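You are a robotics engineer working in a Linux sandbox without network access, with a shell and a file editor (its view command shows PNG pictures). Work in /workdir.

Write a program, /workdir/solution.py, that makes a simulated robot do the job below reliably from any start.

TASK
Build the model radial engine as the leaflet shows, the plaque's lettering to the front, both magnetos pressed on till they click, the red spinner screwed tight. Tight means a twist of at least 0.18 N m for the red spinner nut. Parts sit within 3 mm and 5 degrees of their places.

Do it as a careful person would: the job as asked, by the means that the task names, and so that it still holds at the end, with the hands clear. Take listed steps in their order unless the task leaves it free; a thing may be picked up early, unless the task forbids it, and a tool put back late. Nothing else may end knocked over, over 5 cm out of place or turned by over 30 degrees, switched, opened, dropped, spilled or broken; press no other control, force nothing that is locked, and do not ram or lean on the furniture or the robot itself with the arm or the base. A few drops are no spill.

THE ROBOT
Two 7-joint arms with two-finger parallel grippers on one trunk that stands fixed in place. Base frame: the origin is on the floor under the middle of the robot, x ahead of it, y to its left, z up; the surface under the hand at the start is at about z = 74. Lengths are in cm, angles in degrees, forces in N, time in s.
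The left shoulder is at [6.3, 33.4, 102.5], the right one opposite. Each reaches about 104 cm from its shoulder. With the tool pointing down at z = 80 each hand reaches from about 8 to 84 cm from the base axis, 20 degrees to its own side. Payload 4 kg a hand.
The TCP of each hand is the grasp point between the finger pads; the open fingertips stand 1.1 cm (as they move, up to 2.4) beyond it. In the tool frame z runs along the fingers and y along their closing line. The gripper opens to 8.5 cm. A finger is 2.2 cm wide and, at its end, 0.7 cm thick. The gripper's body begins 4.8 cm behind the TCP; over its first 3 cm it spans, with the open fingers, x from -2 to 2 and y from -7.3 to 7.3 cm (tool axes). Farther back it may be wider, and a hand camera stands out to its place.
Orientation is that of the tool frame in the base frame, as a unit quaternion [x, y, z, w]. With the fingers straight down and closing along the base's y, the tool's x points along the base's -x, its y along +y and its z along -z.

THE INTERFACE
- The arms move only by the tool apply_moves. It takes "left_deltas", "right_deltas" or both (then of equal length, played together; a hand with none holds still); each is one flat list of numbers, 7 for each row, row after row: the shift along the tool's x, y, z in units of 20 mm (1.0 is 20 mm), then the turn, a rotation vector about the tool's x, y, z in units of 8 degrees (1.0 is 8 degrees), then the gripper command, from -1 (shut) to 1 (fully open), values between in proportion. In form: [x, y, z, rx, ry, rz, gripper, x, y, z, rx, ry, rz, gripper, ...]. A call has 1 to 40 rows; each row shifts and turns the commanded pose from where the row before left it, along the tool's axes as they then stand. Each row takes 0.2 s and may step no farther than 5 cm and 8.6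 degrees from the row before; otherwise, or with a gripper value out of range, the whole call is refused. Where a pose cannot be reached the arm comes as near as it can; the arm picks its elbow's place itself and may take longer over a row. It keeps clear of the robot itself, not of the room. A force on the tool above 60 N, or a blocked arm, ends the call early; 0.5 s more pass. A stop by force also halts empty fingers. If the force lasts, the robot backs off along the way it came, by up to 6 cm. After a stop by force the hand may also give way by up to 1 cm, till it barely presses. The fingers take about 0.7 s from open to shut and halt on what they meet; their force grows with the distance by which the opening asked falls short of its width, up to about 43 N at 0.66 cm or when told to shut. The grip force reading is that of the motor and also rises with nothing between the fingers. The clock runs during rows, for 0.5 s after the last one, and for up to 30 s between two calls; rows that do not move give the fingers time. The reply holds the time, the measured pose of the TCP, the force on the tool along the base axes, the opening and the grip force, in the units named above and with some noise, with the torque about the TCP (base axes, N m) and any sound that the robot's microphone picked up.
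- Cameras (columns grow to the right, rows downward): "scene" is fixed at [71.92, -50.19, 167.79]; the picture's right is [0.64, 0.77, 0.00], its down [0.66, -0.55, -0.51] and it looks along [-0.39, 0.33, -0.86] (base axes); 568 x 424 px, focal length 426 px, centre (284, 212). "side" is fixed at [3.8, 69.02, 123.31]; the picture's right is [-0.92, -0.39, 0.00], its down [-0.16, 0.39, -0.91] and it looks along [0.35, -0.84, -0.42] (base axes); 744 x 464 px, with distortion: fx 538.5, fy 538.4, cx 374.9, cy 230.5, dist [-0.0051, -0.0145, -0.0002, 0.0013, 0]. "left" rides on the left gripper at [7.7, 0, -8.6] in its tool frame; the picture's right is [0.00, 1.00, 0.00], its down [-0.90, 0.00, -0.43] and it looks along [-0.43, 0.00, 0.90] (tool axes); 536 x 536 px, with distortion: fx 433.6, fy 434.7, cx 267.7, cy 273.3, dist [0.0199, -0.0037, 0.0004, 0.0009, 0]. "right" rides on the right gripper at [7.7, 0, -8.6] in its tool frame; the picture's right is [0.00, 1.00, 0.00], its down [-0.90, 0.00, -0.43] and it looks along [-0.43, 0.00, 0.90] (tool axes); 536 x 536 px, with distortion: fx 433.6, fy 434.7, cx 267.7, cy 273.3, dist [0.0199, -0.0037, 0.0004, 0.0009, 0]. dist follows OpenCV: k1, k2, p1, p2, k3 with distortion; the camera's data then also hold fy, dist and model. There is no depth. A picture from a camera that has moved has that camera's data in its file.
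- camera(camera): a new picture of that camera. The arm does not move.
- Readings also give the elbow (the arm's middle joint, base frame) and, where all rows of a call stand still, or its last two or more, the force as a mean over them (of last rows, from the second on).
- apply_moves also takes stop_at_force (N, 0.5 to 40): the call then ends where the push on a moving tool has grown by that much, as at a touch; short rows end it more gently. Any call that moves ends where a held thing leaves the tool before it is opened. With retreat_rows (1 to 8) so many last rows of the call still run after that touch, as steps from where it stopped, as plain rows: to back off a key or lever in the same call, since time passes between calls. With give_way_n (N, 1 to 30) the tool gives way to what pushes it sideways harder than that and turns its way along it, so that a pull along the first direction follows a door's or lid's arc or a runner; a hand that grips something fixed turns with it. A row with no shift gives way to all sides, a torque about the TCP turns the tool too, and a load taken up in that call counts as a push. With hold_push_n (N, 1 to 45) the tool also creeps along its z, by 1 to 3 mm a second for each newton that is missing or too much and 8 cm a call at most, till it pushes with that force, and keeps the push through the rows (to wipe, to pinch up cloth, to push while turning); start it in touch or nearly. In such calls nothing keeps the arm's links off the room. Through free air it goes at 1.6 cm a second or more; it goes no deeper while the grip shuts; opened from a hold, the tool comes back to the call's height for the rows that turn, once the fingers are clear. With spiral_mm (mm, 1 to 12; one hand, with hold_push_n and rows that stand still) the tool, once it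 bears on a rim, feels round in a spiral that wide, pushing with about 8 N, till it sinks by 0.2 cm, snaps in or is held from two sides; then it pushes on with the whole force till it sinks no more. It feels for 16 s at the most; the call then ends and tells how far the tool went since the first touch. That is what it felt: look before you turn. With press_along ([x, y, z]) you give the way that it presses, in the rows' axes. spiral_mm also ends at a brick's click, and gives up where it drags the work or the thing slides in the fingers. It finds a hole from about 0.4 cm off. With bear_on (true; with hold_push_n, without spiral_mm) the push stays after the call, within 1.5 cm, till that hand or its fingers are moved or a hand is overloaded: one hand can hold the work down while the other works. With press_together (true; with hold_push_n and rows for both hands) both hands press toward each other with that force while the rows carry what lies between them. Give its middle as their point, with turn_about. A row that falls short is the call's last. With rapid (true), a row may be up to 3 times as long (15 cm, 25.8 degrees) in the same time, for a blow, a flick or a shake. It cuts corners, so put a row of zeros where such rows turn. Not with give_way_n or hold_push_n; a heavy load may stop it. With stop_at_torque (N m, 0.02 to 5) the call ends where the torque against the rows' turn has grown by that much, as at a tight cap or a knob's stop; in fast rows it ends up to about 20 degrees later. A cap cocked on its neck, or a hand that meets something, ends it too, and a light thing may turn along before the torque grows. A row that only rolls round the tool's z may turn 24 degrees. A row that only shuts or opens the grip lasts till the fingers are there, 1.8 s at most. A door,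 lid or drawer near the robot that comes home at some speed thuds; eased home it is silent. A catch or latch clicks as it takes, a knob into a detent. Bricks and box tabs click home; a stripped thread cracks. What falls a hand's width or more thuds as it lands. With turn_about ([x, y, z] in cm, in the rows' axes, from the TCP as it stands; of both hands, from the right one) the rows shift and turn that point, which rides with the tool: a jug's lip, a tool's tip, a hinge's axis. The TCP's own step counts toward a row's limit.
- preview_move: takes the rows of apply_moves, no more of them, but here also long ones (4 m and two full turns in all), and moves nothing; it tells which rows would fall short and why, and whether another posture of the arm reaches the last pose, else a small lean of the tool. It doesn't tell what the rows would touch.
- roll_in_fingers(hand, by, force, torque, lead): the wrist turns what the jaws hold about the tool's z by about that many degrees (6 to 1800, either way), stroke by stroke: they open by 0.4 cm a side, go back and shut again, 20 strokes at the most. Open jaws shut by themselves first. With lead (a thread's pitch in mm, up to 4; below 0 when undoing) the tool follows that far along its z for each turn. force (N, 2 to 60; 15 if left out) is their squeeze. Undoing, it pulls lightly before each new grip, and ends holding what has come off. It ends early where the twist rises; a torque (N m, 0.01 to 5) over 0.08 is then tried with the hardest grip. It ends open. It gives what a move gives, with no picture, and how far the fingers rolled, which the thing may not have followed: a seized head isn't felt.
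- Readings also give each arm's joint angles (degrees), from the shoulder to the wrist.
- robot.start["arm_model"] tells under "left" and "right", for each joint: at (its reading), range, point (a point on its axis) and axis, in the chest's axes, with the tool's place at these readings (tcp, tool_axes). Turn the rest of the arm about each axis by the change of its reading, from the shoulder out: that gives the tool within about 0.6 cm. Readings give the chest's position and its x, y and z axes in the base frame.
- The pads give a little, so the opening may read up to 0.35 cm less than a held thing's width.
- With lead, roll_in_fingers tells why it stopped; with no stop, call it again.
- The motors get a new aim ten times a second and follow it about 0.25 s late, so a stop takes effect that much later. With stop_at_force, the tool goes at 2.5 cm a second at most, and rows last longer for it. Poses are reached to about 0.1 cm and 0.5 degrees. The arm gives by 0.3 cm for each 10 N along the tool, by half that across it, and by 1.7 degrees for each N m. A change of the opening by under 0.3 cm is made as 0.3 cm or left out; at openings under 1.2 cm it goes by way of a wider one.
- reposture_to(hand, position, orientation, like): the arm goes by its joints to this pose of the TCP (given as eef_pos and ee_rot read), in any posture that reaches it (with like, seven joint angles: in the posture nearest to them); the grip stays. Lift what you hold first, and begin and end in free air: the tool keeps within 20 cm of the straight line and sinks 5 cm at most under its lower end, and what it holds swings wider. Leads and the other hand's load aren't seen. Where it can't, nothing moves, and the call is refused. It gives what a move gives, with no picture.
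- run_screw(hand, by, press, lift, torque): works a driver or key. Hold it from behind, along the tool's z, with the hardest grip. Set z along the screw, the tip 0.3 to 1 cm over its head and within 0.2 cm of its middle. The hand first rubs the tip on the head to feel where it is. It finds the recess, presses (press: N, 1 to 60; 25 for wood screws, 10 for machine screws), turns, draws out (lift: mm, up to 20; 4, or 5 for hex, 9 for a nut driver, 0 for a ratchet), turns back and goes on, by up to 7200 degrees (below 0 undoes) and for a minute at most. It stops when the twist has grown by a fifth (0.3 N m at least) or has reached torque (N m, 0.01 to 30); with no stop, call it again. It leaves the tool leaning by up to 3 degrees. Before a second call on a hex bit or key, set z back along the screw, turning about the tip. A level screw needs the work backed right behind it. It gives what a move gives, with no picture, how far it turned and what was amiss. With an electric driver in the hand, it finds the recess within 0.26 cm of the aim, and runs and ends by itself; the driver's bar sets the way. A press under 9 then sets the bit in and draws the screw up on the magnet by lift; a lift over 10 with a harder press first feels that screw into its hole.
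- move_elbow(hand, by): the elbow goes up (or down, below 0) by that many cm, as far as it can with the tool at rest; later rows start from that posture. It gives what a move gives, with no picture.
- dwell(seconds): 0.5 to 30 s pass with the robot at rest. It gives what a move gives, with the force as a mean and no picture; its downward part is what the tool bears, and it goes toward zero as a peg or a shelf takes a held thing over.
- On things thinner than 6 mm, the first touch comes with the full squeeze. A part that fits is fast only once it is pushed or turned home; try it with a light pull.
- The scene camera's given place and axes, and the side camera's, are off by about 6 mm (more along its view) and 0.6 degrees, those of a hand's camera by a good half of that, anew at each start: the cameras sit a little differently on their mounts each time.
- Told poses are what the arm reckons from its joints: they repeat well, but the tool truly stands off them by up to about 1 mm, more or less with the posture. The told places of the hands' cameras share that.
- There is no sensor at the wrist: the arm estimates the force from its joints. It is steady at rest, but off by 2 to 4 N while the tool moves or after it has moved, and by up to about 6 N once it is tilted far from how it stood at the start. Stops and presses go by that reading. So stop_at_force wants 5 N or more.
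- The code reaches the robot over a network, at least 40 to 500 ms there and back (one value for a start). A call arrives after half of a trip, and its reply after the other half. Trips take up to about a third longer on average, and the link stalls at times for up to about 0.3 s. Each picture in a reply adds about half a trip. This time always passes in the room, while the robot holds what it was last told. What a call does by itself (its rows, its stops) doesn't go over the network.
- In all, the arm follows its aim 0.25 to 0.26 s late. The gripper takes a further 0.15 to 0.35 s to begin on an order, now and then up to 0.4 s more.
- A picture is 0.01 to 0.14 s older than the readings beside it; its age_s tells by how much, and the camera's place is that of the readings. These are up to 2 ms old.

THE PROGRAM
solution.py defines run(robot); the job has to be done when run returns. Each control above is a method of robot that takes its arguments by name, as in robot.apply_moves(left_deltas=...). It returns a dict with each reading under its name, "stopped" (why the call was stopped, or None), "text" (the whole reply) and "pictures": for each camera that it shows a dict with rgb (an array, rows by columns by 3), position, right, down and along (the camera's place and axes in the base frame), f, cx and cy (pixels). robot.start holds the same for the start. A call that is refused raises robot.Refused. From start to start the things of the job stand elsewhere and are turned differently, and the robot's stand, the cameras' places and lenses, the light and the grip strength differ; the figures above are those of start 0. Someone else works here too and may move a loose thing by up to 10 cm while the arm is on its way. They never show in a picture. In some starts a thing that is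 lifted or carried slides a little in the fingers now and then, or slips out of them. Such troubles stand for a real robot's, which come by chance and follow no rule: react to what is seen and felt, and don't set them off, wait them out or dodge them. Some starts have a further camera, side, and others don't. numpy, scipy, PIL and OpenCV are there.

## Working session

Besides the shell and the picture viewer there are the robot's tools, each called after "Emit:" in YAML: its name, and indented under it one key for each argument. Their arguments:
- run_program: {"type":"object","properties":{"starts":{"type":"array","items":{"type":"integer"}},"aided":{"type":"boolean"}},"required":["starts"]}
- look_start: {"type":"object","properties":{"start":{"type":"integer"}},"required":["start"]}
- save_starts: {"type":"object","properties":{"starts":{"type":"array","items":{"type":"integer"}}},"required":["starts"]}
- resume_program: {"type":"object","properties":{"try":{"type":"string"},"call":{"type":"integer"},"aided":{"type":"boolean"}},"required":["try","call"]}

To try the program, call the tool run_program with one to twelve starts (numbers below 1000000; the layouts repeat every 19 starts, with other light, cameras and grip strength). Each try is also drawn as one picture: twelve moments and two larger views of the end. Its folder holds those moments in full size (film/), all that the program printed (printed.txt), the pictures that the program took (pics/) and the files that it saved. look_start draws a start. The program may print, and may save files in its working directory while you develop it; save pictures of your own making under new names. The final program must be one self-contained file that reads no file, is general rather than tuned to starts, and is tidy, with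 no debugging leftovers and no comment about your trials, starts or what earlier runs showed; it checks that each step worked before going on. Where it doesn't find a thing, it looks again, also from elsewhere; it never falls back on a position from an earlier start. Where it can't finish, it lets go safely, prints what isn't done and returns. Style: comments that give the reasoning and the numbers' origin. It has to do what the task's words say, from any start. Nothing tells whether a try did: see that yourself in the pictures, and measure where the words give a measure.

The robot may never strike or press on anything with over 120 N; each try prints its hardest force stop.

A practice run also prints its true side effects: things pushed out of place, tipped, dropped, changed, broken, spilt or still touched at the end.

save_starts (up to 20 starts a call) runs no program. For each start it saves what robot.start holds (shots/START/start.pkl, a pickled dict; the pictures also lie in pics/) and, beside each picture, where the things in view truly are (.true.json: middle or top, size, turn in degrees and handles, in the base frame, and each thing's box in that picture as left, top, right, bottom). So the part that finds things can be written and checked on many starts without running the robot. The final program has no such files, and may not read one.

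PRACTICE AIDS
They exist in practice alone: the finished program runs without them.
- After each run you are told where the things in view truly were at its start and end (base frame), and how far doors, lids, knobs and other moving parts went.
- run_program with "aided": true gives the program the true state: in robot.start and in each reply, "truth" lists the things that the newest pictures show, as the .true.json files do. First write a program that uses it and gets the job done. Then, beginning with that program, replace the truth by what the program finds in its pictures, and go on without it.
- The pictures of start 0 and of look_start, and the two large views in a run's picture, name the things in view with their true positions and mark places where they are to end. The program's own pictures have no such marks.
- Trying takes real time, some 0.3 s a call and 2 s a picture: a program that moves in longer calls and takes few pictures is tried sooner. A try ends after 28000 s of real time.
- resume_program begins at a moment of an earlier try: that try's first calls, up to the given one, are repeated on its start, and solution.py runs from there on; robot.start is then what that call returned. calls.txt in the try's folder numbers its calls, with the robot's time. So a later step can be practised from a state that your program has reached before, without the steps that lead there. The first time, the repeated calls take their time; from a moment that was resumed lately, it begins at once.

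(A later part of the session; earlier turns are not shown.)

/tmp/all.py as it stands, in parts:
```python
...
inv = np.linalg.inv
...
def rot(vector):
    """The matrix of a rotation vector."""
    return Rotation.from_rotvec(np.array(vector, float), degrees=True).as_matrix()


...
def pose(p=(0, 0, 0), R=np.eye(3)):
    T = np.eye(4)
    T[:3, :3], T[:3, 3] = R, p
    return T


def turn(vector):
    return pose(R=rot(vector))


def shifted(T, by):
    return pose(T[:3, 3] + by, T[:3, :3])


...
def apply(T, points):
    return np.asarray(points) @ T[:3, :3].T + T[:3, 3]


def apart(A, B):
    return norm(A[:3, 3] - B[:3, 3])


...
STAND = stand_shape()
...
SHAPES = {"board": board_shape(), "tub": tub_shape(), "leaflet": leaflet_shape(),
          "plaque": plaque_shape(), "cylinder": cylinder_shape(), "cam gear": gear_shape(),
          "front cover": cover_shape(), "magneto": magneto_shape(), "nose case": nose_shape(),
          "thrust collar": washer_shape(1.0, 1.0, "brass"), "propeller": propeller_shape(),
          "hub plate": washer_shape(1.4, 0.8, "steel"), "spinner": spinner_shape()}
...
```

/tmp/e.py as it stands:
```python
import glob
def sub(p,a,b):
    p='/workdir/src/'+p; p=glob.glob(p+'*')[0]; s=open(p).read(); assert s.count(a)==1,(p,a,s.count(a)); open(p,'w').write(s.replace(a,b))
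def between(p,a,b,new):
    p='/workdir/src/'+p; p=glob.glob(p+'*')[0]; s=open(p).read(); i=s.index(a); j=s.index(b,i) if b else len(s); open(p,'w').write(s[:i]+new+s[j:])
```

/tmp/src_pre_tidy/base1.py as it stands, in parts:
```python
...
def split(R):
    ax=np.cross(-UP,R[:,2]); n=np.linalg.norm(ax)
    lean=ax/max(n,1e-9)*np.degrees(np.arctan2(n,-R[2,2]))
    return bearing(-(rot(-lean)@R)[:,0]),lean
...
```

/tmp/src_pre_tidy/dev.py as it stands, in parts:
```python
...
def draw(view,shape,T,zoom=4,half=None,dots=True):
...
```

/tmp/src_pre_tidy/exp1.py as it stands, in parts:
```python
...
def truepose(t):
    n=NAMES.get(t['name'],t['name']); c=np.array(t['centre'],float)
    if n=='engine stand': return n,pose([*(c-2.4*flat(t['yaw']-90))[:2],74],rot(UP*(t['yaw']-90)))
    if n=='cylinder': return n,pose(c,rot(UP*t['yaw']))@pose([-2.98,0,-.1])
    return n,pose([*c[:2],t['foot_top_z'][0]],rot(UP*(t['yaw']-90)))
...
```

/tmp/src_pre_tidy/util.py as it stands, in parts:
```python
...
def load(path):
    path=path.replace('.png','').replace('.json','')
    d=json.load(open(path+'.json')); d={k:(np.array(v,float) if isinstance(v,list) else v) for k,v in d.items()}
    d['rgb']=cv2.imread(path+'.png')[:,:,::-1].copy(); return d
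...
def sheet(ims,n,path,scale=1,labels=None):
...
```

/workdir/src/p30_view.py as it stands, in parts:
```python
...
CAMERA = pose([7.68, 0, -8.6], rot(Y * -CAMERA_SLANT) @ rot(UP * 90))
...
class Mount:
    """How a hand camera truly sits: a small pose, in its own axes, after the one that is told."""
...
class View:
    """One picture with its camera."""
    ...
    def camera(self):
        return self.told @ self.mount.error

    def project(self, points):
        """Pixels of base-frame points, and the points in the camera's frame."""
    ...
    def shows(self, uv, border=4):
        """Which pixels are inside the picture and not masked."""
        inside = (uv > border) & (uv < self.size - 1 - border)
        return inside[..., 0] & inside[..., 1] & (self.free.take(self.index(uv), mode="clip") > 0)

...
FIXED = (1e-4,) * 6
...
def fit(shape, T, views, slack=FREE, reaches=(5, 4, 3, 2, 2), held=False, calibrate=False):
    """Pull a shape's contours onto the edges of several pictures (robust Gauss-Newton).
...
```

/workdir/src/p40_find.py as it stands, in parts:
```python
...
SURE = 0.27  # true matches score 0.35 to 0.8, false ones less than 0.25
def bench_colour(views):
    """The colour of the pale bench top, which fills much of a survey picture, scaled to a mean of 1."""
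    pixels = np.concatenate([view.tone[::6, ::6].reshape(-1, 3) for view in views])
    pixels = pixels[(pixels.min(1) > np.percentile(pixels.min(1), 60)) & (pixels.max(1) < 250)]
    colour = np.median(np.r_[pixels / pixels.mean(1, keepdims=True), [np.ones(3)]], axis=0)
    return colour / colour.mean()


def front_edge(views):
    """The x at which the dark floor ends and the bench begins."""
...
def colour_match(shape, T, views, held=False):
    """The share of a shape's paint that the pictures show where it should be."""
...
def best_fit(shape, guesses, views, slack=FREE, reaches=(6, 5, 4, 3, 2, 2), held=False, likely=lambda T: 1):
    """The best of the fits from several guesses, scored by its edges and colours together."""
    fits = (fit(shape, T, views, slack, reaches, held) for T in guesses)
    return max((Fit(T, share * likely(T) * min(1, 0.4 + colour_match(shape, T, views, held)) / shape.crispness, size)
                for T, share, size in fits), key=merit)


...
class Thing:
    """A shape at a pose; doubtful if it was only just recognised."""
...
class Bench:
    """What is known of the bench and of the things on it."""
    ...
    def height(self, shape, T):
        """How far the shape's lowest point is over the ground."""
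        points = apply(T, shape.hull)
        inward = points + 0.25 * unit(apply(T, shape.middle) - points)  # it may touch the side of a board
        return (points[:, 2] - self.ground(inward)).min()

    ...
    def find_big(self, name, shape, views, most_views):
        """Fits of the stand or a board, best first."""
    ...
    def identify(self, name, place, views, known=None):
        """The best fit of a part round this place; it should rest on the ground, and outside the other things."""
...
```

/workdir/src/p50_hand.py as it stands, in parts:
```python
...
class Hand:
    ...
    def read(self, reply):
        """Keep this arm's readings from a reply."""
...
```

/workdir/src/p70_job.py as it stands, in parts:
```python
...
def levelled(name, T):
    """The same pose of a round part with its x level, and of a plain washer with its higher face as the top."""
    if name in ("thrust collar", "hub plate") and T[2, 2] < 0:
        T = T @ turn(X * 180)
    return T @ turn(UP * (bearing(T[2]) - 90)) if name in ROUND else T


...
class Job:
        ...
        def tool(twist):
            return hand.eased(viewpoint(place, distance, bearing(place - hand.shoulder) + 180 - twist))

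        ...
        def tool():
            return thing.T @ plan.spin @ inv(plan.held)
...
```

Emit:
run_program:
  starts: [1910,1911,1912,1913,1916,1918]

```text
start 1910: the program ran to its end; ended at 1701 s after 654 calls; force stops 0; side effects: none; picture: runs/024_start1910/film.png
truly, at the start (base frame, cm): engine stand middle [48.1, 8.0, 83.9], turned -112.0 degrees; engine cylinder middle [47.1, 21.4, 76.3], turned -7.0 degrees; engine cylinder middle [63.2, 27.7, 75.3], turned -85.0 degrees; engine cylinder middle [34.7, 49.9, 75.3], turned 174.0 degrees; engine cylinder middle [42.0, 31.2, 76.3], turned 125.0 degrees; engine cylinder middle [33.2, 22.8, 76.3], turned -174.0 degrees; engine cylinder middle [33.1, 32.9, 76.3], turned -111.0 degrees; engine cylinder middle [52.0, 42.4, 76.3], turned 95.0 degrees; brass plaque middle [52.6, 29.5, 76.2], turned -90.0 degrees; cam gear middle [48.3, -18.5, 75.6], turned -90.0 degrees; front cover middle [48.3, -9.5, 76.3], turned -90.0 degrees; nose case middle [50.2, -25.0, 76.0], turned -118.0 degrees; thrust collar middle [51.2, -30.9, 75.0], turned 179.0 degrees; wooden propeller middle [56.3, -17.0, 75.6], turned -90.0 degrees; hub plate middle [31.0, -28.8, 75.3], turned -106.0 degrees; magneto middle [40.6, -8.5, 76.0], turned -90.0 degrees
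truly, at the end (base frame, cm): engine stand middle [48.1, 8.0, 83.9], turned -112.0 degrees; engine cylinder middle [44.3, 6.7, 83.3], turned -176.0 degrees; engine cylinder middle [55.9, 4.9, 83.3], turned -22.0 degrees; engine cylinder middle [52.1, 1.3, 83.3], turned -73.0 degrees; engine cylinder middle [51.2, 13.1, 83.3], turned 81.0 degrees; engine cylinder middle [46.2, 11.6, 83.3], turned 133.0 degrees; engine cylinder middle [55.6, 10.1, 83.3], turned 30.0 degrees; engine cylinder middle [46.9, 2.1, 83.3], turned -124.0 degrees; brass plaque middle [41.0, 10.8, 77.3], turned -111.0 degrees; cam gear middle [50.3, 7.1, 85.3], turned 96.0 degrees; front cover middle [50.3, 7.1, 86.0], turned 69.0 degrees; nose case middle [50.3, 7.1, 88.5], turned -70.0 degrees; thrust collar middle [51.2, -30.7, 75.0], turned 179.0 degrees; wooden propeller middle [56.3, -17.0, 75.6], turned -90.0 degrees; hub plate middle [31.0, -28.8, 75.3], turned -106.0 degrees; magneto middle [51.2, 9.5, 87.6], turned 76.0 degrees
thrust collar: it has swung in the fingers
thrust collar: it is no longer where it was
thrust collar: it is not to be seen
thrust collar: it is not to be seen
Stopped: the thrust collar could not be fitted. Not fitted: 1 thrust collar, 1 propeller, 1 hub plate, 1 spinner.

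start 1911: the program ran to its end; ended at 1748 s after 568 calls; force stops 0; side effects: none; picture: runs/024_start1911/film.png
truly, at the start (base frame, cm): engine stand middle [48.0, 8.4, 83.9], turned -82.0 degrees; engine cylinder middle [43.7, 38.4, 76.3], turned -171.0 degrees; engine cylinder middle [41.5, 29.4, 76.3], turned -73.0 degrees; engine cylinder middle [42.9, 20.9, 76.1], turned 115.0 degrees; engine cylinder middle [50.5, 40.4, 76.3], turned 80.0 degrees; engine cylinder middle [56.3, 19.2, 75.4], turned -167.0 degrees; engine cylinder middle [49.9, 27.9, 76.3], turned 67.0 degrees; engine cylinder middle [57.2, 42.5, 76.3], turned 0.0 degrees; brass plaque middle [57.6, 29.5, 76.2], turned -90.0 degrees; cam gear middle [56.5, -15.8, 75.6], turned 123.0 degrees; front cover middle [55.6, -7.3, 76.3], turned 94.0 degrees; nose case middle [54.8, -26.2, 76.0], turned -93.0 degrees; thrust collar middle [36.2, -10.8, 75.0], turned -94.0 degrees; wooden propeller middle [66.1, -23.3, 75.6], turned -95.0 degrees; hub plate middle [43.0, -12.6, 75.3], turned -76.0 degrees; magneto middle [46.6, -8.1, 76.0], turned 135.0 degrees
truly, at the end (base frame, cm): engine stand middle [48.0, 8.4, 83.9], turned -82.0 degrees; engine cylinder middle [44.6, 10.5, 83.3], turned 163.0 degrees; engine cylinder middle [56.3, 9.6, 83.3], turned 8.0 degrees; engine cylinder middle [48.2, 14.4, 83.3], turned 111.0 degrees; engine cylinder middle [45.4, 5.3, 83.3], turned -146.0 degrees; engine cylinder middle [53.4, 14.0, 83.3], turned 60.0 degrees; engine cylinder middle [49.9, 2.7, 83.3], turned -94.0 degrees; front cover middle [50.4, 8.7, 86.0], turned -82.0 degrees; nose case middle [50.4, 8.8, 88.5], turned -22.0 degrees; thrust collar middle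 [50.4, 8.8, 90.1], turned 97.0 degrees; wooden propeller middle [50.4, 8.8, 91.3], turned -82.0 degrees; hub plate middle [50.4, 8.8, 92.4], turned -65.0 degrees; magneto middle [50.0, 11.3, 87.6], turned 131.0 degrees; magneto middle [50.7, 6.2, 87.6], turned -13.0 degrees; red spinner nut middle [50.4, 8.8, 94.4], turned 70.0 degrees; cylinder board middle [49.8, 34.0, 74.8], turned -90.0 degrees
The engine is built.

start 1912: the program ran to its end; ended at 1799 s after 626 calls; force stops 0; side effects: none; picture: runs/024_start1912/film.png
truly, at the start (base frame, cm): engine stand middle [43.4, -7.4, 83.9], turned -7.0 degrees; engine cylinder middle [40.5, 30.5, 76.3], turned 170.0 degrees; engine cylinder middle [36.8, 22.9, 76.2], turned -62.0 degrees; engine cylinder middle [40.0, 8.9, 76.3], turned 107.0 degrees; engine cylinder middle [42.5, 24.3, 76.3], turned -2.0 degrees; engine cylinder middle [56.3, 30.6, 76.3], turned 167.0 degrees; engine cylinder middle [48.1, 11.0, 76.3], turned 118.0 degrees; engine cylinder middle [56.2, 21.9, 76.3], turned -148.0 degrees; brass plaque middle [57.6, 14.5, 76.2], turned -90.0 degrees; cam gear middle [51.2, -33.3, 75.6], turned 45.0 degrees; front cover middle [53.7, -24.4, 76.3], turned -89.0 degrees; nose case middle [53.9, -40.7, 76.0], turned -89.0 degrees; thrust collar middle [35.8, -26.6, 75.4], turned 36.0 degrees; wooden propeller middle [67.4, -41.2, 75.2], turned -45.0 degrees; hub plate middle [34.9, -21.0, 75.2], turned -108.0 degrees; magneto middle [46.0, -23.5, 76.0], turned -89.0 degrees
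truly, at the end (base frame, cm): engine stand middle [43.4, -7.4, 83.9], turned -7.0 degrees; engine cylinder middle [39.5, -0.8, 83.3], turned 134.0 degrees; engine cylinder middle [48.9, -1.9, 83.3], turned 32.0 degrees; engine cylinder middle [45.6, -10.8, 83.3], turned -71.0 degrees; engine cylinder middle [37.7, -5.7, 83.3], turned -174.0 degrees; engine cylinder middle [49.4, -7.1, 83.3], turned -20.0 degrees; engine cylinder middle [40.5, -10.1, 83.3], turned -123.0 degrees; engine cylinder middle [44.5, 0.9, 83.3], turned 83.0 degrees; brass plaque middle [42.5, -15.0, 77.3], turned -7.0 degrees; cam gear middle [43.7, -5.0, 85.3], turned -63.0 degrees; front cover middle [43.7, -5.0, 86.0], turned 173.0 degrees; nose case middle [43.8, -5.1, 88.5], turned -77.0 degrees; thrust collar middle [43.7, -5.0, 90.1], turned 69.0 degrees; wooden propeller middle [43.8, -5.1, 91.3], turned -8.0 degrees; hub plate middle [43.7, -5.1, 92.4], turned 163.0 degrees; magneto middle [46.3, -5.4, 87.6], turned -108.0 degrees
cylinder: it is no longer where it was
The engine is built.

start 1913: the program ran to its end; ended at 1880 s after 670 calls; force stops 0; side effects: none; picture: runs/024_start1913/film.png
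truly, at the start (base frame, cm): engine stand middle [46.8, -11.6, 83.9], turned 86.0 degrees; engine cylinder middle [30.3, 24.8, 76.2], turned -24.0 degrees; engine cylinder middle [36.3, 17.5, 76.3], turned -88.0 degrees; engine cylinder middle [40.8, -2.2, 75.3], turned -15.0 degrees; engine cylinder middle [44.0, 15.8, 76.3], turned -51.0 degrees; engine cylinder middle [54.2, 1.4, 76.3], turned 173.0 degrees; engine cylinder middle [30.6, 7.9, 76.3], turned -120.0 degrees; engine cylinder middle [31.6, 18.0, 76.3], turned 90.0 degrees; brass plaque middle [52.6, 9.5, 76.2], turned -90.0 degrees; cam gear middle [48.1, -37.0, 75.6], turned 39.0 degrees; front cover middle [48.3, -29.5, 76.3], turned -90.0 degrees; nose case middle [50.7, -46.8, 76.0], turned 161.0 degrees; thrust collar middle [39.6, -49.7, 75.4], turned -102.0 degrees; wooden propeller middle [58.6, -43.1, 75.6], turned -75.0 degrees; hub plate middle [40.0, -23.3, 75.0], turned -113.0 degrees; magneto middle [40.6, -28.5, 76.0], turned -90.0 degrees
truly, at the end (base frame, cm): engine stand middle [41.1, -12.5, 83.9], turned 84.0 degrees; engine cylinder middle [35.4, -7.2, 83.3], turned 123.0 degrees; engine cylinder middle [44.4, -10.2, 83.3], turned 20.0 degrees; engine cylinder middle [34.5, -16.6, 83.3], turned -134.0 degrees; engine cylinder middle [39.5, -18.2, 83.3], turned -83.0 degrees; engine cylinder middle [43.9, -15.4, 83.3], turned -31.0 degrees; engine cylinder middle [40.6, -6.5, 83.3], turned 72.0 degrees; engine cylinder middle [32.7, -11.7, 83.3], turned 174.0 degrees; brass plaque middle [48.7, -13.2, 77.3], turned 84.0 degrees; cam gear middle [38.7, -12.3, 85.3], turned 72.0 degrees; front cover middle [38.8, -12.2, 86.0], turned 84.0 degrees; nose case middle [38.7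, -12.2, 88.5], turned -112.0 degrees; thrust collar middle [38.7, -12.2, 90.1], turned -34.0 degrees; wooden propeller middle [38.7, -12.2, 91.3], turned 85.0 degrees; hub plate middle [38.7, -12.3, 92.4], turned 77.0 degrees; magneto middle [39.0, -9.7, 87.6], turned -2.0 degrees
The engine is built.

start 1916: the program ran to its end; ended at 2094 s after 682 calls; force stops 0; side effects: none; picture: runs/024_start1916/film.png
truly, at the start (base frame, cm): engine stand middle [42.2, -10.8, 83.9], turned -81.0 degrees; engine cylinder middle [29.6, 24.6, 76.3], turned -38.0 degrees; engine cylinder middle [28.5, 14.5, 76.3], turned -123.0 degrees; engine cylinder middle [20.3, 4.3, 75.3], turned -96.0 degrees; engine cylinder middle [40.0, 22.1, 76.3], turned -171.0 degrees; engine cylinder middle [41.8, 12.1, 76.3], turned 83.0 degrees; engine cylinder middle [39.4, 3.9, 76.3], turned -79.0 degrees; engine cylinder middle [41.6, 31.7, 75.3], turned -15.0 degrees; brass plaque middle [47.1, 9.7, 76.2], turned -91.0 degrees; cam gear middle [45.0, -37.5, 75.6], turned -80.0 degrees; front cover middle [44.2, -29.2, 76.3], turned -9.0 degrees; nose case middle [46.4, -43.1, 76.0], turned 16.0 degrees; thrust collar middle [37.4, -39.8, 75.4], turned 159.0 degrees; wooden propeller middle [61.4, -42.4, 74.7], turned 96.0 degrees; hub plate middle [29.1, -27.0, 75.3], turned -85.0 degrees; magneto middle [36.3, -29.7, 76.0], turned 54.0 degrees
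truly, at the end (base frame, cm): engine stand middle [42.2, -10.8, 83.9], turned -81.0 degrees; engine cylinder middle [50.5, -9.5, 83.3], turned 9.0 degrees; engine cylinder middle [39.6, -13.9, 83.3], turned -145.0 degrees; engine cylinder middle [44.1, -16.5, 83.3], turned -94.0 degrees; engine cylinder middle [47.5, -5.2, 83.3], turned 61.0 degrees; engine cylinder middle [38.7, -8.8, 83.3], turned 163.0 degrees; engine cylinder middle [49.0, -14.6, 83.3], turned -42.0 degrees; engine cylinder middle [42.3, -4.9, 83.3], turned 112.0 degrees; brass plaque middle [34.6, -12.0, 77.3], turned -81.0 degrees; cam gear middle [44.6, -10.5, 85.3], turned -27.0 degrees; front cover middle [44.5, -10.5, 86.0], turned -81.0 degrees; nose case middle [44.5, -10.5, 88.5], turned 110.0 degrees; thrust collar middle [44.6, -10.5, 90.1], turned -168.0 degrees; wooden propeller middle [44.5, -10.5, 91.3], turned -81.0 degrees; hub plate middle [44.6, -10.5, 92.4], turned -81.0 degrees; magneto middle [44.1, -8.0, 87.6], turned 151.0 degrees
front cover: it does not go over the studs
The engine is built.

start 1918: the program ran to its end; ended at 1585 s after 558 calls; force stops 0; side effects: none; picture: runs/024_start1918/film.png
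truly, at the start (base frame, cm): engine stand middle [46.3, -11.9, 83.9], turned -89.0 degrees; engine cylinder middle [34.7, 11.1, 76.3], turned 121.0 degrees; engine cylinder middle [45.1, 7.0, 76.3], turned 175.0 degrees; engine cylinder middle [34.6, 4.3, 76.3], turned -1.0 degrees; engine cylinder middle [44.9, 22.5, 76.3], turned -86.0 degrees; engine cylinder middle [38.5, 21.8, 76.3], turned -85.0 degrees; engine cylinder middle [47.3, 0.0, 76.2], turned 96.0 degrees; engine cylinder middle [52.1, 17.3, 76.3], turned -118.0 degrees; brass plaque middle [52.2, 8.1, 76.2], turned -91.0 degrees; cam gear middle [48.3, -38.5, 75.6], turned -90.0 degrees; front cover middle [48.3, -29.5, 76.3], turned -90.0 degrees; nose case middle [48.3, -45.8, 76.0], turned -90.0 degrees; thrust collar middle [37.0, -30.4, 75.4], turned 90.0 degrees; wooden propeller middle [56.3, -37.0, 75.6], turned -90.0 degrees; hub plate middle [36.9, -24.3, 75.3], turned 129.0 degrees; magneto middle [41.7, -27.1, 76.0], turned -125.0 degrees
truly, at the end (base frame, cm): engine stand middle [46.3, -11.9, 83.9], turned -89.0 degrees; engine cylinder middle [47.4, -17.7, 83.3], turned -102.0 degrees; engine cylinder middle [54.7, -11.7, 83.3], turned 1.0 degrees; engine cylinder middle [52.5, -16.5, 83.3], turned -50.0 degrees; engine cylinder middle [43.2, -9.3, 83.3], turned 156.0 degrees; engine cylinder middle [52.3, -7.0, 83.3], turned 53.0 degrees; engine cylinder middle [47.2, -6.0, 83.3], turned 104.0 degrees; engine cylinder middle [43.3, -14.6, 83.3], turned -153.0 degrees; brass plaque middle [38.7, -12.0, 77.3], turned -89.0 degrees; cam gear middle [48.7, -11.8, 85.3], turned -69.0 degrees; front cover middle [48.6, -11.8, 86.0], turned -88.0 degrees; nose case middle [48.7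, -11.8, 88.5], turned 5.0 degrees; thrust collar middle [48.7, -11.9, 90.1], turned 113.0 degrees; wooden propeller middle [48.6, -11.8, 91.3], turned 91.0 degrees; hub plate middle [48.6, -11.8, 92.4], turned 76.0 degrees; magneto middle [48.7, -14.4, 87.6], turned 141.0 degrees
The engine is built.
```

```bash
cd /workdir; r=runs/024_start1910; ls $r/pics | grep png | sort -n | tail -3; cat $r/pics/$(ls $r/pics | grep json | sort -n | tail -1); echo; awk '$3=="camera"{n++; printf "%d:%d(%d) ", n,$1,$2}' $r/calls.txt | tr ' ' '\n' | tail -95 | tr '\n' ' '; sed -n 13,76p src/dev.py | cut -c1-240
```

```text
706_right.png
708_right.png
710_right.png
{"position": [30.21, -12.49, 118.02], "right": [-0.1196, 0.9928, -0.0015], "down": [0.9894, 0.1193, 0.0832], "along": [0.0827, 0.0084, -0.9965], "f": 433.6, "cx": 267.7, "cy": 273.3, "fy": 434.7, "dist": [0.0199, -0.0037, 0.0004, 0.0009, 0], "model": "radial", "age_s": 0.05}
    if dots:
      for p,ww in zip(uv@M[:,:2].T+M[:,2],w):
        if ww>0: cv2.circle(im,tuple((p*8).round().astype(int)),5,(0,255,0),-1,cv2.LINE_8,3)
    return im
def ortho(view,T,xs,ys,res=.02):
    x=np.arange(*xs,res); y=np.arange(*ys,res)[::-1]
    P=np.stack([*np.meshgrid(x,y),np.zeros((len(y),len(x)))],-1)
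    uv=view.project(apply(T,P))[0].astype(np.float32)
    return cv2.remap(view.rgb,uv[...,0],uv[...,1],cv2.INTER_CUBIC)
def ticks(im,xs,ys,res,step=.5):
    im=im.copy()
    for x in np.arange(np.ceil(xs[0]/step)*step,xs[1],step):
        for y in np.arange(np.ceil(ys[0]/step)*step,ys[1],step):
            p=(int(round((x-xs[0])/res)),int(round(im.shape[0]-1-(y-ys[0])/res)))
            cv2.circle(im,p,2 if abs(x)+abs(y)<1e-6 else 1,(255,0,0) if abs(x-round(x))+abs(y-round(y))<1e-6 else (0,255,0),-1)
    return im
def loadrun(d):
    L=json.load(open(d+'/log.json')); F=[f for f in sorted(glob.glob(d+'/pics/*.png'),key=lambda f:int(f.split('/')[-1].split('_')[0])) if '/000_' not in f]
    M={'left':Mount(),'right':Mount()}
    class Lazy(dict):
        def __missing__(l,k): l['view']=View(load(l['file']),M[l['side']],np.array(l['T']),l['gap']); return l['view']
    return [Lazy(l,file=f) for l,f in zip(L,F[-len(L):])],M
def tune(build,par,free,items,rounds=4,slack=FREE,calibrate=False,reaches=(3,2,2)):
    """items: list of [T,views]; joint GN on shape params with poses (and mounts) marginalised"""
    for it in range(rounds):
        sh=build(**par); dS=[build(**{**par,k:par[k]+1e-4}) for k in free]
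        H=np.eye(len(free))*20; g=np.zeros(len(free)); sc=[]
        for item in items:
            item[0],s,_=fit(sh,item[0],item[1],slack,reaches,calibrate=calibrate); sc.append(s); T=item[0]
            Js,os_,ws=[],[],[]
            for v in item[1]:
                eye=apply(inv(T),v.camera[:3,3]); rows=sh.outlines(eye); vis=(rows[:,6]>0)&sh.unhidden(rows[:,:3],eye); rows=rows[vis]
                P,uv,local,n,w=v.trace(rows,T); o,worth=v.nearest_edges(uv,n,reaches[0] if it<rounds-2 else 2)
                ic=np.c_[n,-(n*local[:,:2]/local[:,2:]).sum(1)]*v.focal[0]/local[:,2:]; iw=ic@v.camera[:3,:3].T
                Jp=np.stack([(np.clip((d[vis,:3]-rows[:,:3])/1e-4,-3,3)@T[:3,:3].T*iw).sum(1) if len(d)==len(vis) else 0*o for d in (d.outlines(eye) for d in dS)],1)
                Js.append(np.c_[Jp,iw,np.radians(np.cross(P-T[:3,3],iw)),-ic,-np.radians(np.cross(local,ic))]); os_.append(o); ws.append(w*worth/(1+(o/(2 if it<rounds-2 else 1))**2)**2)
            J=np.concatenate(Js);o=np.concatenate(os_);w=np.concatenate(ws);k=len(free)
            A=(J.T*w)@J+np.diag(np.r_[np.zeros(k),np.array([*slack,*((.35,)*6 if calibrate else (1e-5,)*6)],float)**-2]); b=(J.T*w)@o
            H+=A[:k,:k]-A[:k,k:]@np.linalg.solve(A[k:,k:],A[k:,:k]); g+=b[:k]-A[:k,k:]@np.linalg.solve(A[k:,k:],b[k:])
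        d=np.linalg.solve(H,g)
        for k_,x in zip(free,d): par[k_]=round(float(par[k_]+x),3)
    print(np.round(sc,2),par)
    return par
NAMES={'engine cylinder':'cylinder','brass plaque':'plaque','wooden propeller':'propeller'}
def truepose(t):
    n=NAMES.get(t['name'],t['name']); c=np.array(t['centre'],float)
    if n=='engine stand': return n,pose([*(c-2.4*flat(t['yaw']-90))[:2],74],rot(UP*(t['yaw']-90)))
    if n=='cylinder': return n,pose(c,rot(UP*t['yaw']))@pose([-2.98,0,-.15])
    return n,pose([*c[:2],t['foot_top_z'][0]],rot(UP*(t['yaw']-90)))
def calibrated(d):
    L,M=loadrun(d); S={}
    for side in M:
        ls=[l for l in L if l['tag']=='stand' and l['side']==side]
        if not ls: continue
        S[side]=fit(STAND,truepose(ls[-1]['truth'][0])[1],[l['view'] for l in ls],(1,1,.03,.001,.001,5),(14,12,10,8,8,6,6,5,4,3,3,2,2),calibrate=True)
        sv=[l['view'] for l in L if l['tag']=='survey' and l['side']==side]
        if sv: M[side].white=bench_colour(sv)
    return L,M,S
DATA=sorted(glob.glob('/workdir/runs/00[67]_*'))

os.system('rm -f /workdir/v/a.png')
def d6(A,B):
    D=inv(A)@B; return np.r_[D[:3,3],rotvec(D)]
import inspect,re
```

```bash
cd /workdir; export OMP_NUM_THREADS=1; cat > /tmp/raw.py <<'EOF'
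exec(open('/workdir/src/dev.py').read())
def files(d): return [f for f in sorted(glob.glob('/workdir/runs/'+d+'/pics/*.png'),key=lambda f:int(f.split('/')[-1].split('_')[0])) if '/000_' not in f]
def calls(d): return [l.split()[:2] for l in open('/workdir/runs/'+d+'/calls.txt') if l.strip().endswith('camera')]
EOF
cat > /tmp/x.py <<'EOF'
exec(open('/tmp/raw.py').read())
d='024_start1910'; F=files(d); C=calls(d); print(len(F),len(C))
P=np.array([51.2,-30.8,75.0])
for i,(f,c) in enumerate(zip(F,C)):
    if i<len(F)-90: continue
    v=View(load(f),Mount()); uv,l=v.project(P)
    print(i,c[0],f.split('/')[-1][-9:-8],v.camera[:3,3].round().astype(int),uv.round().astype(int) if v.shows(uv) else '',end=' | ')
EOF
python3 /tmp/x.py
```

```text
191 191
101 355 _ [50  7 96]  | 102 360 _ [50  7 98]  | 103 364 r [ 40 -16  93] [ 55 380] | 104 366 r [ 50 -11  93] [380 445] | 105 371 r [ 48 -20  92] [209  45] | 106 377 r [ 50  10 109] [226 473] | 107 380 r [ 50   9 109]  | 108 387 r [ 50   9 102]  | 109 390 r [41 -7 93]  | 110 392 r [51 -2 93] [436 529] | 111 396 r [47 -9 91]  | 112 402 r [ 52   4 109]  | 113 405 r [ 51   5 108]  | 114 412 r [ 51   6 101]  | 115 415 r [ 38 -23  93]  | 116 417 r [ 49 -20  93]  | 117 421 r [ 49 -13  90]  | 118 426 r [ 51  10 109] [407 456] | 119 429 r [ 52  11 100]  | 120 435 r [ 52  11 101]  | 121 441 _ [33 -6 93]  | 122 443 _ [ 38 -16  93]  | 123 447 _ [ 39 -18  88]  | 124 453 _ [ 52  10 109] [407 456] | 125 456 _ [55 18 98] [407 487] | 126 462 _ [55 19 99] [402 481] | 127 466 r [ 43 -22  93] [170 330] | 128 468 r [ 53 -18  93] [334 351] | 129 472 r [ 58 -24  89] [430 283] | 130 477 r [ 52  10 109] [495 420] | 131 480 r [ 55  13 106] [498 474] | 132 487 r [ 55  13 101] [524 521] | 133 490 r [ 55 -24  92] [267 269] | 134 492 r [ 58 -35  92] [259 273] |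 135 496 r [ 51 -28  91] [270 307] | 136 502 r [ 52   4 109]  | 137 505 r [55 -5 96]  | 138 511 r [ 51 -31  91] [266 322] | 139 517 r [ 47   7 109]  | 140 520 r [ 44 -27  92] [272 273] | 141 522 r [ 56 -24  92] [267 268] | 142 526 r [ 51 -30  91] [271 281] | 143 531 r [ 47   7 109]  | 144 534 r [ 38 -23 106] [277 273] | 145 536 r [ 60 -19 106] [262 269] | 146 538 r [ 64 -40 107] [258 283] | 147 540 r [ 43 -45 107] [273 289] | 148 542 r [ 47   7 109]  | 149 548 _ [ 35   6 106]  | 150 550 _ [ 52  -8 106]  | 151 552 _ [ 66   8 106]  | 152 554 _ [ 49  23 107]  | 153 558 _ [ 32  43 106]  | 154 560 _ [ 53  47 106]  | 155 562 _ [ 58  26 107]  | 156 564 _ [ 36  21 106]  | 157 569 r [ 30 -14 106] [136 373] | 158 571 r [ 48  -2 107] [368 394] | 159 573 r [ 60 -21 107] [433 162] | 160 575 r [ 41 -32 107] [132 125] | 161 578 _ [ 31  36 118]  | 162 580 _ [ 46  29 118]  | 163 582 _ [ 43   9 118]  | 164 584 _ [ 30  12 118]  | 165 588 r [ 31 -37 118] [445 346] | 166 590 r [ 46 -29 118] [282 156] | 167 592 r [ 43  -9 118] [ 69 221] | 168 595 r [ 30 -12 118] [ 64 419] | 169 599 r [ 47   7 109]  | 170 601 r [ 47   7 109]  | 171 605 _ [ 35   6 106]  | 172 607 _ [ 52  -9 106]  | 173 609 _ [ 66   8 106]  | 174 611 _ [ 49  22 106]  | 175 615 _ [ 32  43 106]  | 176 617 _ [ 53  47 106]  | 177 619 _ [ 58  25 106]  | 178 621 _ [ 36  21 106]  | 179 626 r [ 30 -14 107] [137 374] | 180 628 r [ 48  -2 106] [368 396] | 181 630 r [ 60 -21 107] [431 162] | 182 632 r [ 41 -32 106] [131 124] | 183 636 _ [ 31  36 118]  | 184 638 _ [ 46  29 118]  | 185 640 _ [ 43   9 118]  | 186 642 _ [ 30  13 118]  | 187 645 r [ 31 -36 118] [443 346] | 188 647 r [ 46 -29 118] [283 159] | 189 649 r [ 43  -9 118] [ 73 219] | 190 651 r [ 30 -12 118] [ 66 421] | 
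```

```bash
cd /workdir; export OMP_NUM_THREADS=1; cat > /tmp/x.py <<'EOF'
exec(open('/tmp/raw.py').read())
d='024_start1910'; F=files(d)
P=np.array([51.2,-30.8,75.0]); ims=[]
for i in (133,134,135,136,137,138,140,141,142,144,145,146,147,157,160):
    v=View(load(F[i]),Mount()); uv=v.project(P)[0]; h=80 if i<143 else 50
    if i in (136,137,138): uv=np.array([268,340]); h=110
    im=cv2.getRectSubPix(v.rgb,(2*h,2*h),tuple(map(float,uv))); im=cv2.resize(im,(300,300),interpolation=cv2.INTER_CUBIC); cv2.putText(im,str(i),(3,16),0,.6,(255,0,0),2); ims.append(im)
sheet(ims,5,'/workdir/v/a.png')
EOF
python3 /tmp/x.py
```

```text
(no output)
```

View /workdir/v/a.png

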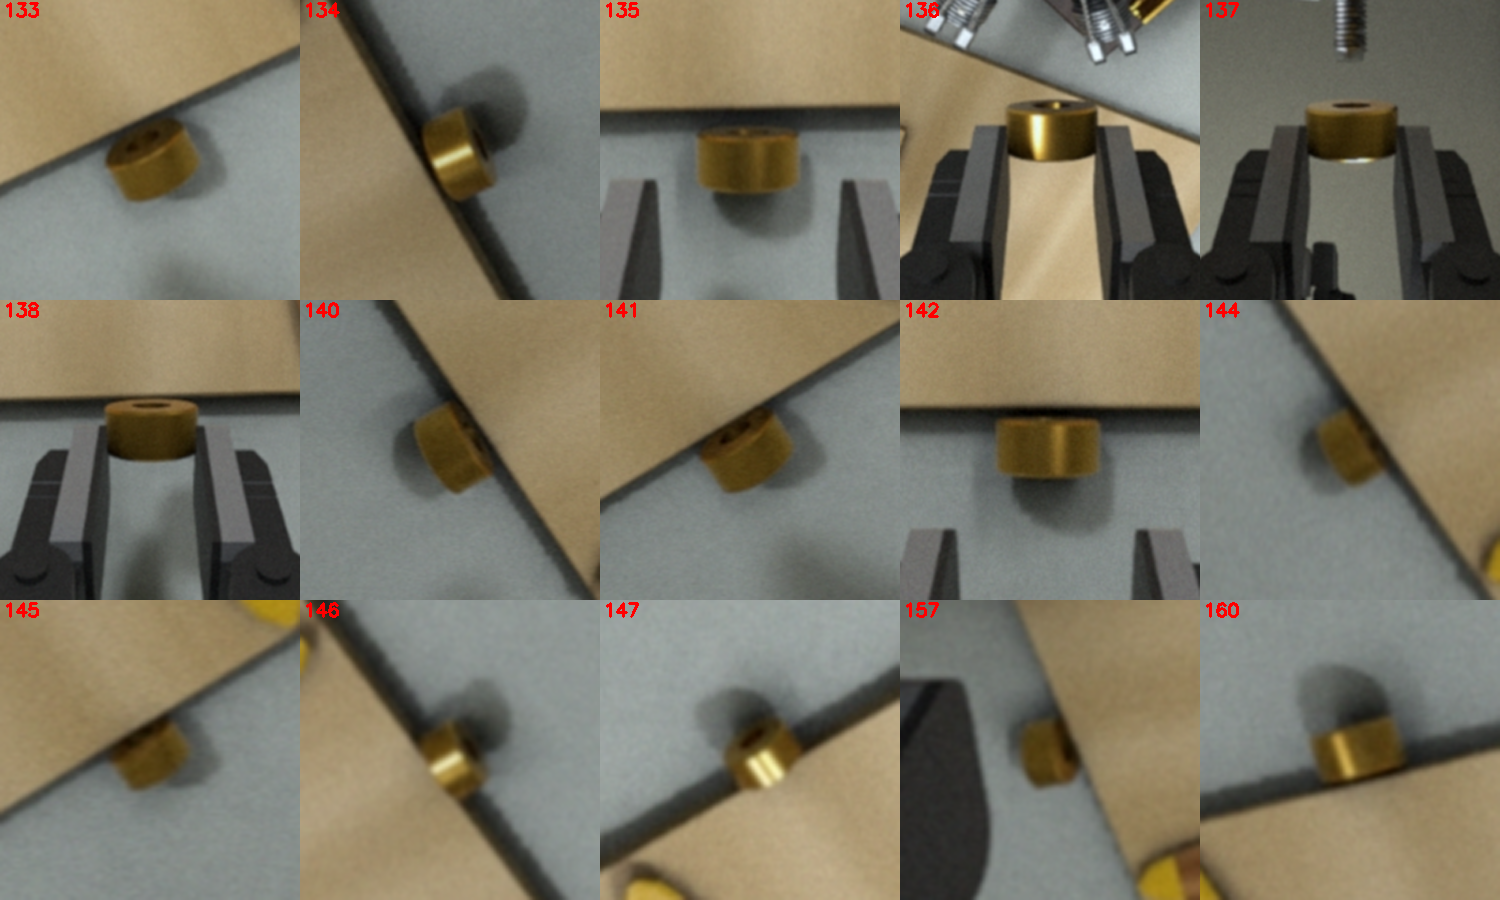

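```bash
cd /workdir; export OMP_NUM_THREADS=1; cat >> /tmp/raw.py <<'EOF'
class Raw:
    def __init__(s,d,stand,yaw):
        s.F=files(d); s.M={'left':Mount(),'right':Mount()}
        sv=[s.v(i) for i in range(8)]
        for m in s.M.values(): m.white=bench_colour([v for v in sv if v.mount is m])
        s.b=b=Bench(front_edge(sv)); b.stand.T=truepose(dict(name='engine stand',centre=stand,yaw=yaw))[1]
        for k in (8,12):
            f=fit(STAND,b.stand.T,[s.v(i) for i in range(k,k+4)],(1,1,0.03,1e-3,1e-3,5),np.geomspace(45,1.8,24),calibrate=True); b.stand.T=f.T; print('cal %.2f'%f.score)
        for f in b.find_big('board',SHAPES['board'],sv,3):
            if f.score>SURE and all(apart(f.T,x.T)>20 for x in b.boards): b.boards.append(Thing('board',f.T))
    def v(s,i,gap=8.5):
        p=load(s.F[i]); m=s.M['left' if 'left' in s.F[i] else 'right']
        return View(p,m,View(p,m).told@inv(CAMERA),gap)
def desc(n,f,b): return '%.2f/%d %s axis %s h %.2f'%(f.score,f.size,apply(f.T,SHAPES[n].middle),f.T[:3,2],b.height(SHAPES[n],f.T))
EOF
cat > /tmp/x.py <<'EOF'
exec(open('/tmp/raw.py').read())
R=Raw('024_start1910',[48.1,8.0,83.9],-112); b=R.b; n='thrust collar'; sh=SHAPES[n]
P=np.array([51.2,-30.8,75.0]); ims=[]
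for idx in ((133,134),(140,141),(144,145,146),(145,146,147),(157,159,160),(179,181,182)):
    vs=[R.v(i) for i in idx]; T0=pose(P,rot(X*90))@pose(-sh.middle)
    f=b.identify(n,P,vs,Thing(n,T0) if len(idx)==2 else None); print(idx,desc(n,f,b))
    g=best_fit(sh,[shifted(T0,Y*y) for y in (-.2,-.1,0,.1,.2)],vs,(.2,.2,.03,1,1,5)); print('   true',desc(n,g,b),'colour %.2f'%colour_match(sh,g.T,vs),[round(fit(sh,g.T,[v],FIXED,[2]).score,2) for v in vs])
    if idx[0]<145: ims+=[draw(v,sh,f.T,300) for v in vs[:2]]+[draw(v,sh,g.T,300) for v in vs[:2]]
sheet(ims,4,'/workdir/v/a.png')
EOF
time python3 /tmp/x.py
```

```text
cal 0.57
cal 0.73
(133, 134) 0.35/180 [ 51.089 -30.868  75.037] axis [-0.088 -0.989 -0.118] h -0.00
   true 0.41/178 [ 51.099 -30.956  75.011] axis [-0.019 -1.     0.014] h 0.00 colour 0.58 [np.float64(0.38), np.float64(0.41)]
(140, 141) 0.42/175 [ 51.125 -30.699  74.988] axis [-0.001  0.999 -0.038] h -0.03
   true 0.40/176 [ 51.119 -30.691  74.992] axis [-0.007 -1.     0.02 ] h -0.02 colour 0.58 [np.float64(0.34), np.float64(0.43)]
(144, 145, 146) 0.30/279 [ 51.034 -30.921  75.051] axis [ 0.026  0.965 -0.261] h -0.04
   true 0.24/262 [ 51.093 -30.715  75.009] axis [ 0.021 -1.     0.003] h 0.01 colour 0.50 [np.float64(0.25), np.float64(0.3), np.float64(0.18)]
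(145, 146, 147) 0.28/268 [ 51.089 -30.707  75.029] axis [ 0.016 -1.     0.015] h 0.03
   true 0.27/267 [ 51.103 -30.699  75.006] axis [ 0.015 -1.     0.001] h 0.00 colour 0.55 [np.float64(0.31), np.float64(0.18), np.float64(0.3)]
(157, 159, 160) 0.33/270 [ 51.068 -30.836  75.012] axis [ 0.024 -1.    -0.009] h 0.01
   true 0.30/268 [ 51.09  -30.837  74.995] axis [ 0.026 -1.    -0.005] h -0.01 colour 0.51 [np.float64(0.3), np.float64(0.27), np.float64(0.35)]
(179, 181, 182) 0.34/269 [ 51.076 -30.797  75.004] axis [-0.017  1.     0.007] h 0.00
   true 0.32/268 [ 51.081 -30.8    74.993] axis [ 0.016 -1.    -0.004] h -0.01 colour 0.49 [np.float64(0.34), np.float64(0.31), np.float64(0.35)]
real	0m8.554s
user	0m8.277s
sys	0m0.295s
```

View /workdir/v/a.png

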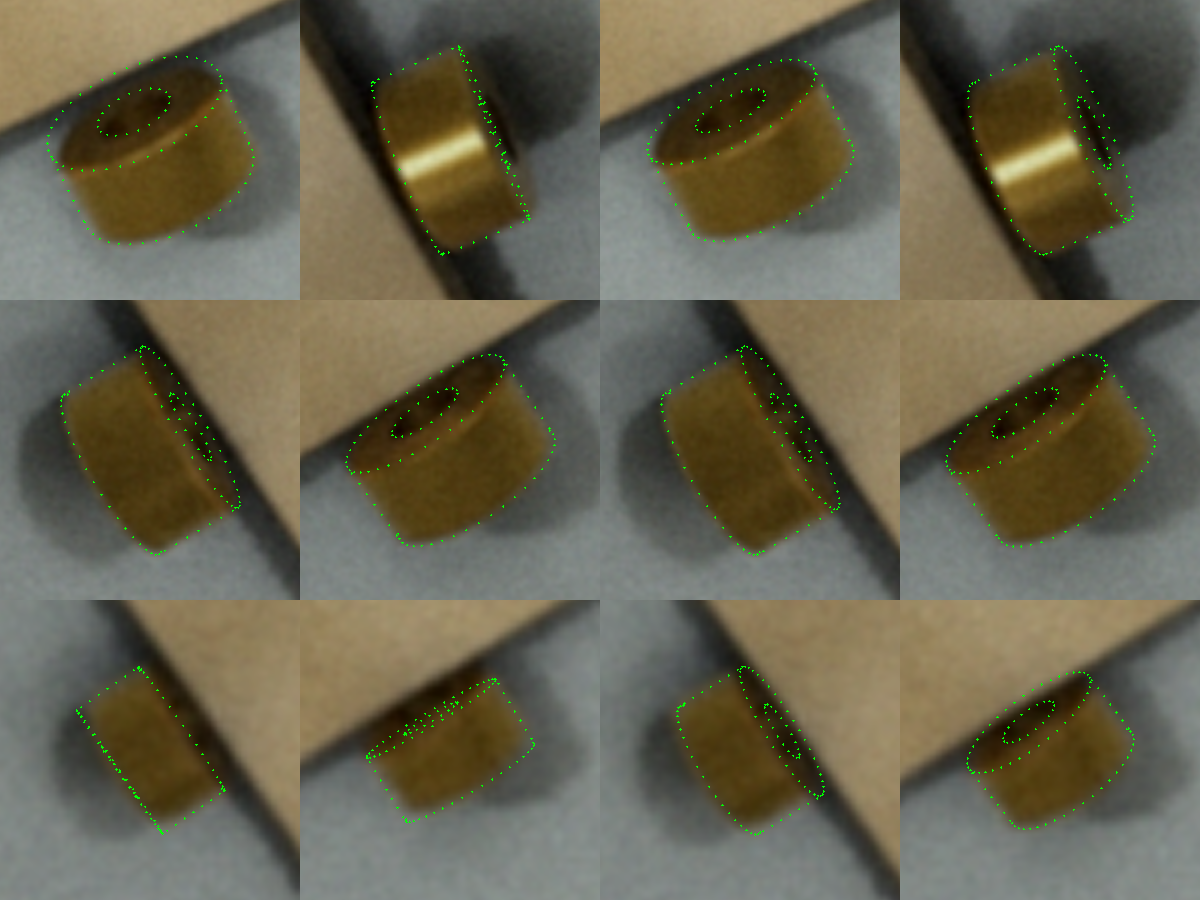

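```bash
cd /workdir; export OMP_NUM_THREADS=1; cat > /tmp/x.py <<'EOF'
exec(open('/tmp/raw.py').read())
R=Raw('024_start1910',[48.1,8.0,83.9],-112); b=R.b; n='thrust collar'; sh=SHAPES[n]
P=np.array([51.12,-30.7,75.0]); ims=[]
vs=[R.v(140),R.v(141)]; v=R.v(142,2.8); print(v.tool[:3,3],v.tool[:3,2],v.tool[:3,1]); print(R.v(135).tool[:3,3],R.v(135).tool[:3,2])
for roll,dy in ((90,0),(80,0),(100,0),(97,-.17),(83,-.17),(105,.1),(75,.1)):
    T0=pose(P+Y*dy,rot(X*roll))@pose(-sh.middle)
    f=b.identify(n,P+Y*dy,vs,Thing(n,T0)); print(roll,desc(n,f,b))
    g=fit(sh,f.T,[v],(0.1,0.1,0.02,1,1,2)); print('   pick',desc(n,g,b),'colour %.2f'%colour_match(sh,g.T,[v]))
    ims+=[draw(v,sh,g.T,300)]
sheet(ims,4,'/workdir/v/a.png')
EOF
time python3 /tmp/x.py
```

```text
cal 0.57
cal 0.73
[ 51.074 -33.463  79.934] [-0.002  0.373 -0.928] [ 1.     0.003 -0.001]
[ 51.119 -32.454  80.033] [ 0.002  0.369 -0.929]
90 0.43/175 [ 51.123 -30.7    74.987] axis [-0.     0.999 -0.039] h -0.03
   pick 0.40/88 [ 51.145 -30.658  74.986] axis [ 0.017  0.999 -0.04 ] h -0.03 colour 0.84
80 0.43/175 [ 51.123 -30.7    74.987] axis [-0.     0.999 -0.039] h -0.03
   pick 0.40/88 [ 51.145 -30.658  74.986] axis [ 0.017  0.999 -0.04 ] h -0.03 colour 0.84
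100 0.43/175 [ 51.123 -30.7    74.987] axis [-0.     0.999 -0.039] h -0.03
   pick 0.40/88 [ 51.145 -30.658  74.986] axis [ 0.017  0.999 -0.04 ] h -0.03 colour 0.84
97 0.42/176 [ 51.123 -30.7    74.987] axis [ 0.001  0.999 -0.039] h -0.03
   pick 0.40/88 [ 51.144 -30.658  74.986] axis [ 0.016  0.999 -0.04 ] h -0.03 colour 0.84
83 0.42/176 [ 51.123 -30.7    74.987] axis [ 0.001  0.999 -0.039] h -0.03
   pick 0.40/88 [ 51.144 -30.658  74.986] axis [ 0.016  0.999 -0.04 ] h -0.03 colour 0.84
105 0.40/175 [ 51.124 -30.698  74.99 ] axis [ 0.     0.999 -0.039] h -0.03
   pick 0.39/88 [ 51.144 -30.657  74.989] axis [ 0.016  0.999 -0.039] h -0.03 colour 0.82
75 0.40/175 [ 51.124 -30.698  74.99 ] axis [ 0.     0.999 -0.039] h -0.03
   pick 0.39/88 [ 51.144 -30.657  74.989] axis [ 0.016  0.999 -0.039] h -0.03 colour 0.82
real	0m6.377s
user	0m6.245s
sys	0m0.184s
```

View /workdir/v/a.png

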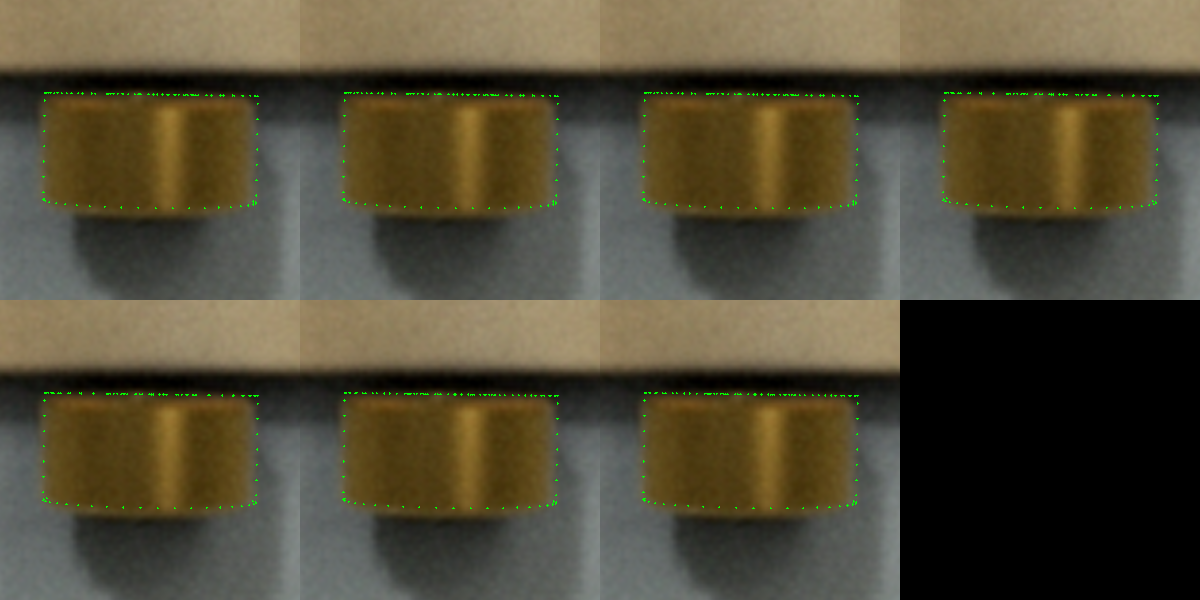

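```bash
cd /workdir; export OMP_NUM_THREADS=1; cat > /tmp/y.py <<'EOF'
exec(open('/tmp/raw.py').read())
R=Raw('024_start1910',[48.1,8.0,83.9],-112); b=R.b; n='thrust collar'; sh=SHAPES[n]
P=np.array([51.12,-30.7,75.0]); vs=[R.v(140),R.v(141)]; v=R.v(142,2.8)
f=b.identify(n,P,vs,Thing(n,pose(P,rot(X*90))@pose(-sh.middle))); T=levelled(n,f.T)
print('fit',Thing(n,f.T).middle,'levelled',Thing(n,T).middle,'score in 142: %.2f'%fit(sh,T,[v],(0.1,0.1,0.02,1,1,2)).score)
EOF
python3 /tmp/y.py | tail -1
cat > /tmp/x.py <<'EOF'
exec(open('/tmp/e.py').read())
sub('p70','''        T = T @ turn(X * 180)
''','''        T = T @ pose(2 * SHAPES[name].middle, rot(X * 180))
''')
EOF
python3 /tmp/x.py; python3 /tmp/y.py | tail -1
cat > /tmp/z.py <<'EOF'
exec(open('/tmp/raw.py').read())
ims=[]
for d in sys.argv[1:]:
    F=files(d); Z=np.array([json.load(open(f[:-4]+'.json'))['position'] for f in F])
    for i in range(30,len(F)-4):
        if np.all(np.abs(Z[i:i+4,2]-106.5)<1.6) and Z[i-1,2]>107.5 and Z[i-2,2]<100 and np.ptp(Z[i:i+4,0])>15:
            print(d,i,Z[i-4:i,2])
            for k in (i-4,i-3,i-2,i):
                im=cv2.resize(cv2.imread(F[k])[:,:,::-1].copy()[90:490,68:468],(250,250),interpolation=cv2.INTER_AREA); cv2.putText(im,d[-4:]+' %d'%k,(3,16),0,.6,(255,0,0),2); ims.append(im)
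sheet(ims,8,'/workdir/v/a.png')
EOF
python3 /tmp/z.py 023_start1914 023_start1917 024_start1912
```

```text
fit [ 51.123 -30.7    74.987] levelled [ 51.123 -31.699  75.026] score in 142: 0.11
fit [ 51.123 -30.7    74.987] levelled [ 51.123 -30.7    74.987] score in 142: 0.39
023_start1914 59 [ 93.23  93.16  90.68 108.43]
023_start1914 176 [ 93.39  93.63  88.86 108.59]
023_start1917 155 [ 93.84  93.75  88.91 109.05]
024_start1912 87 [ 95.48  95.36  90.5  108.9 ]
```

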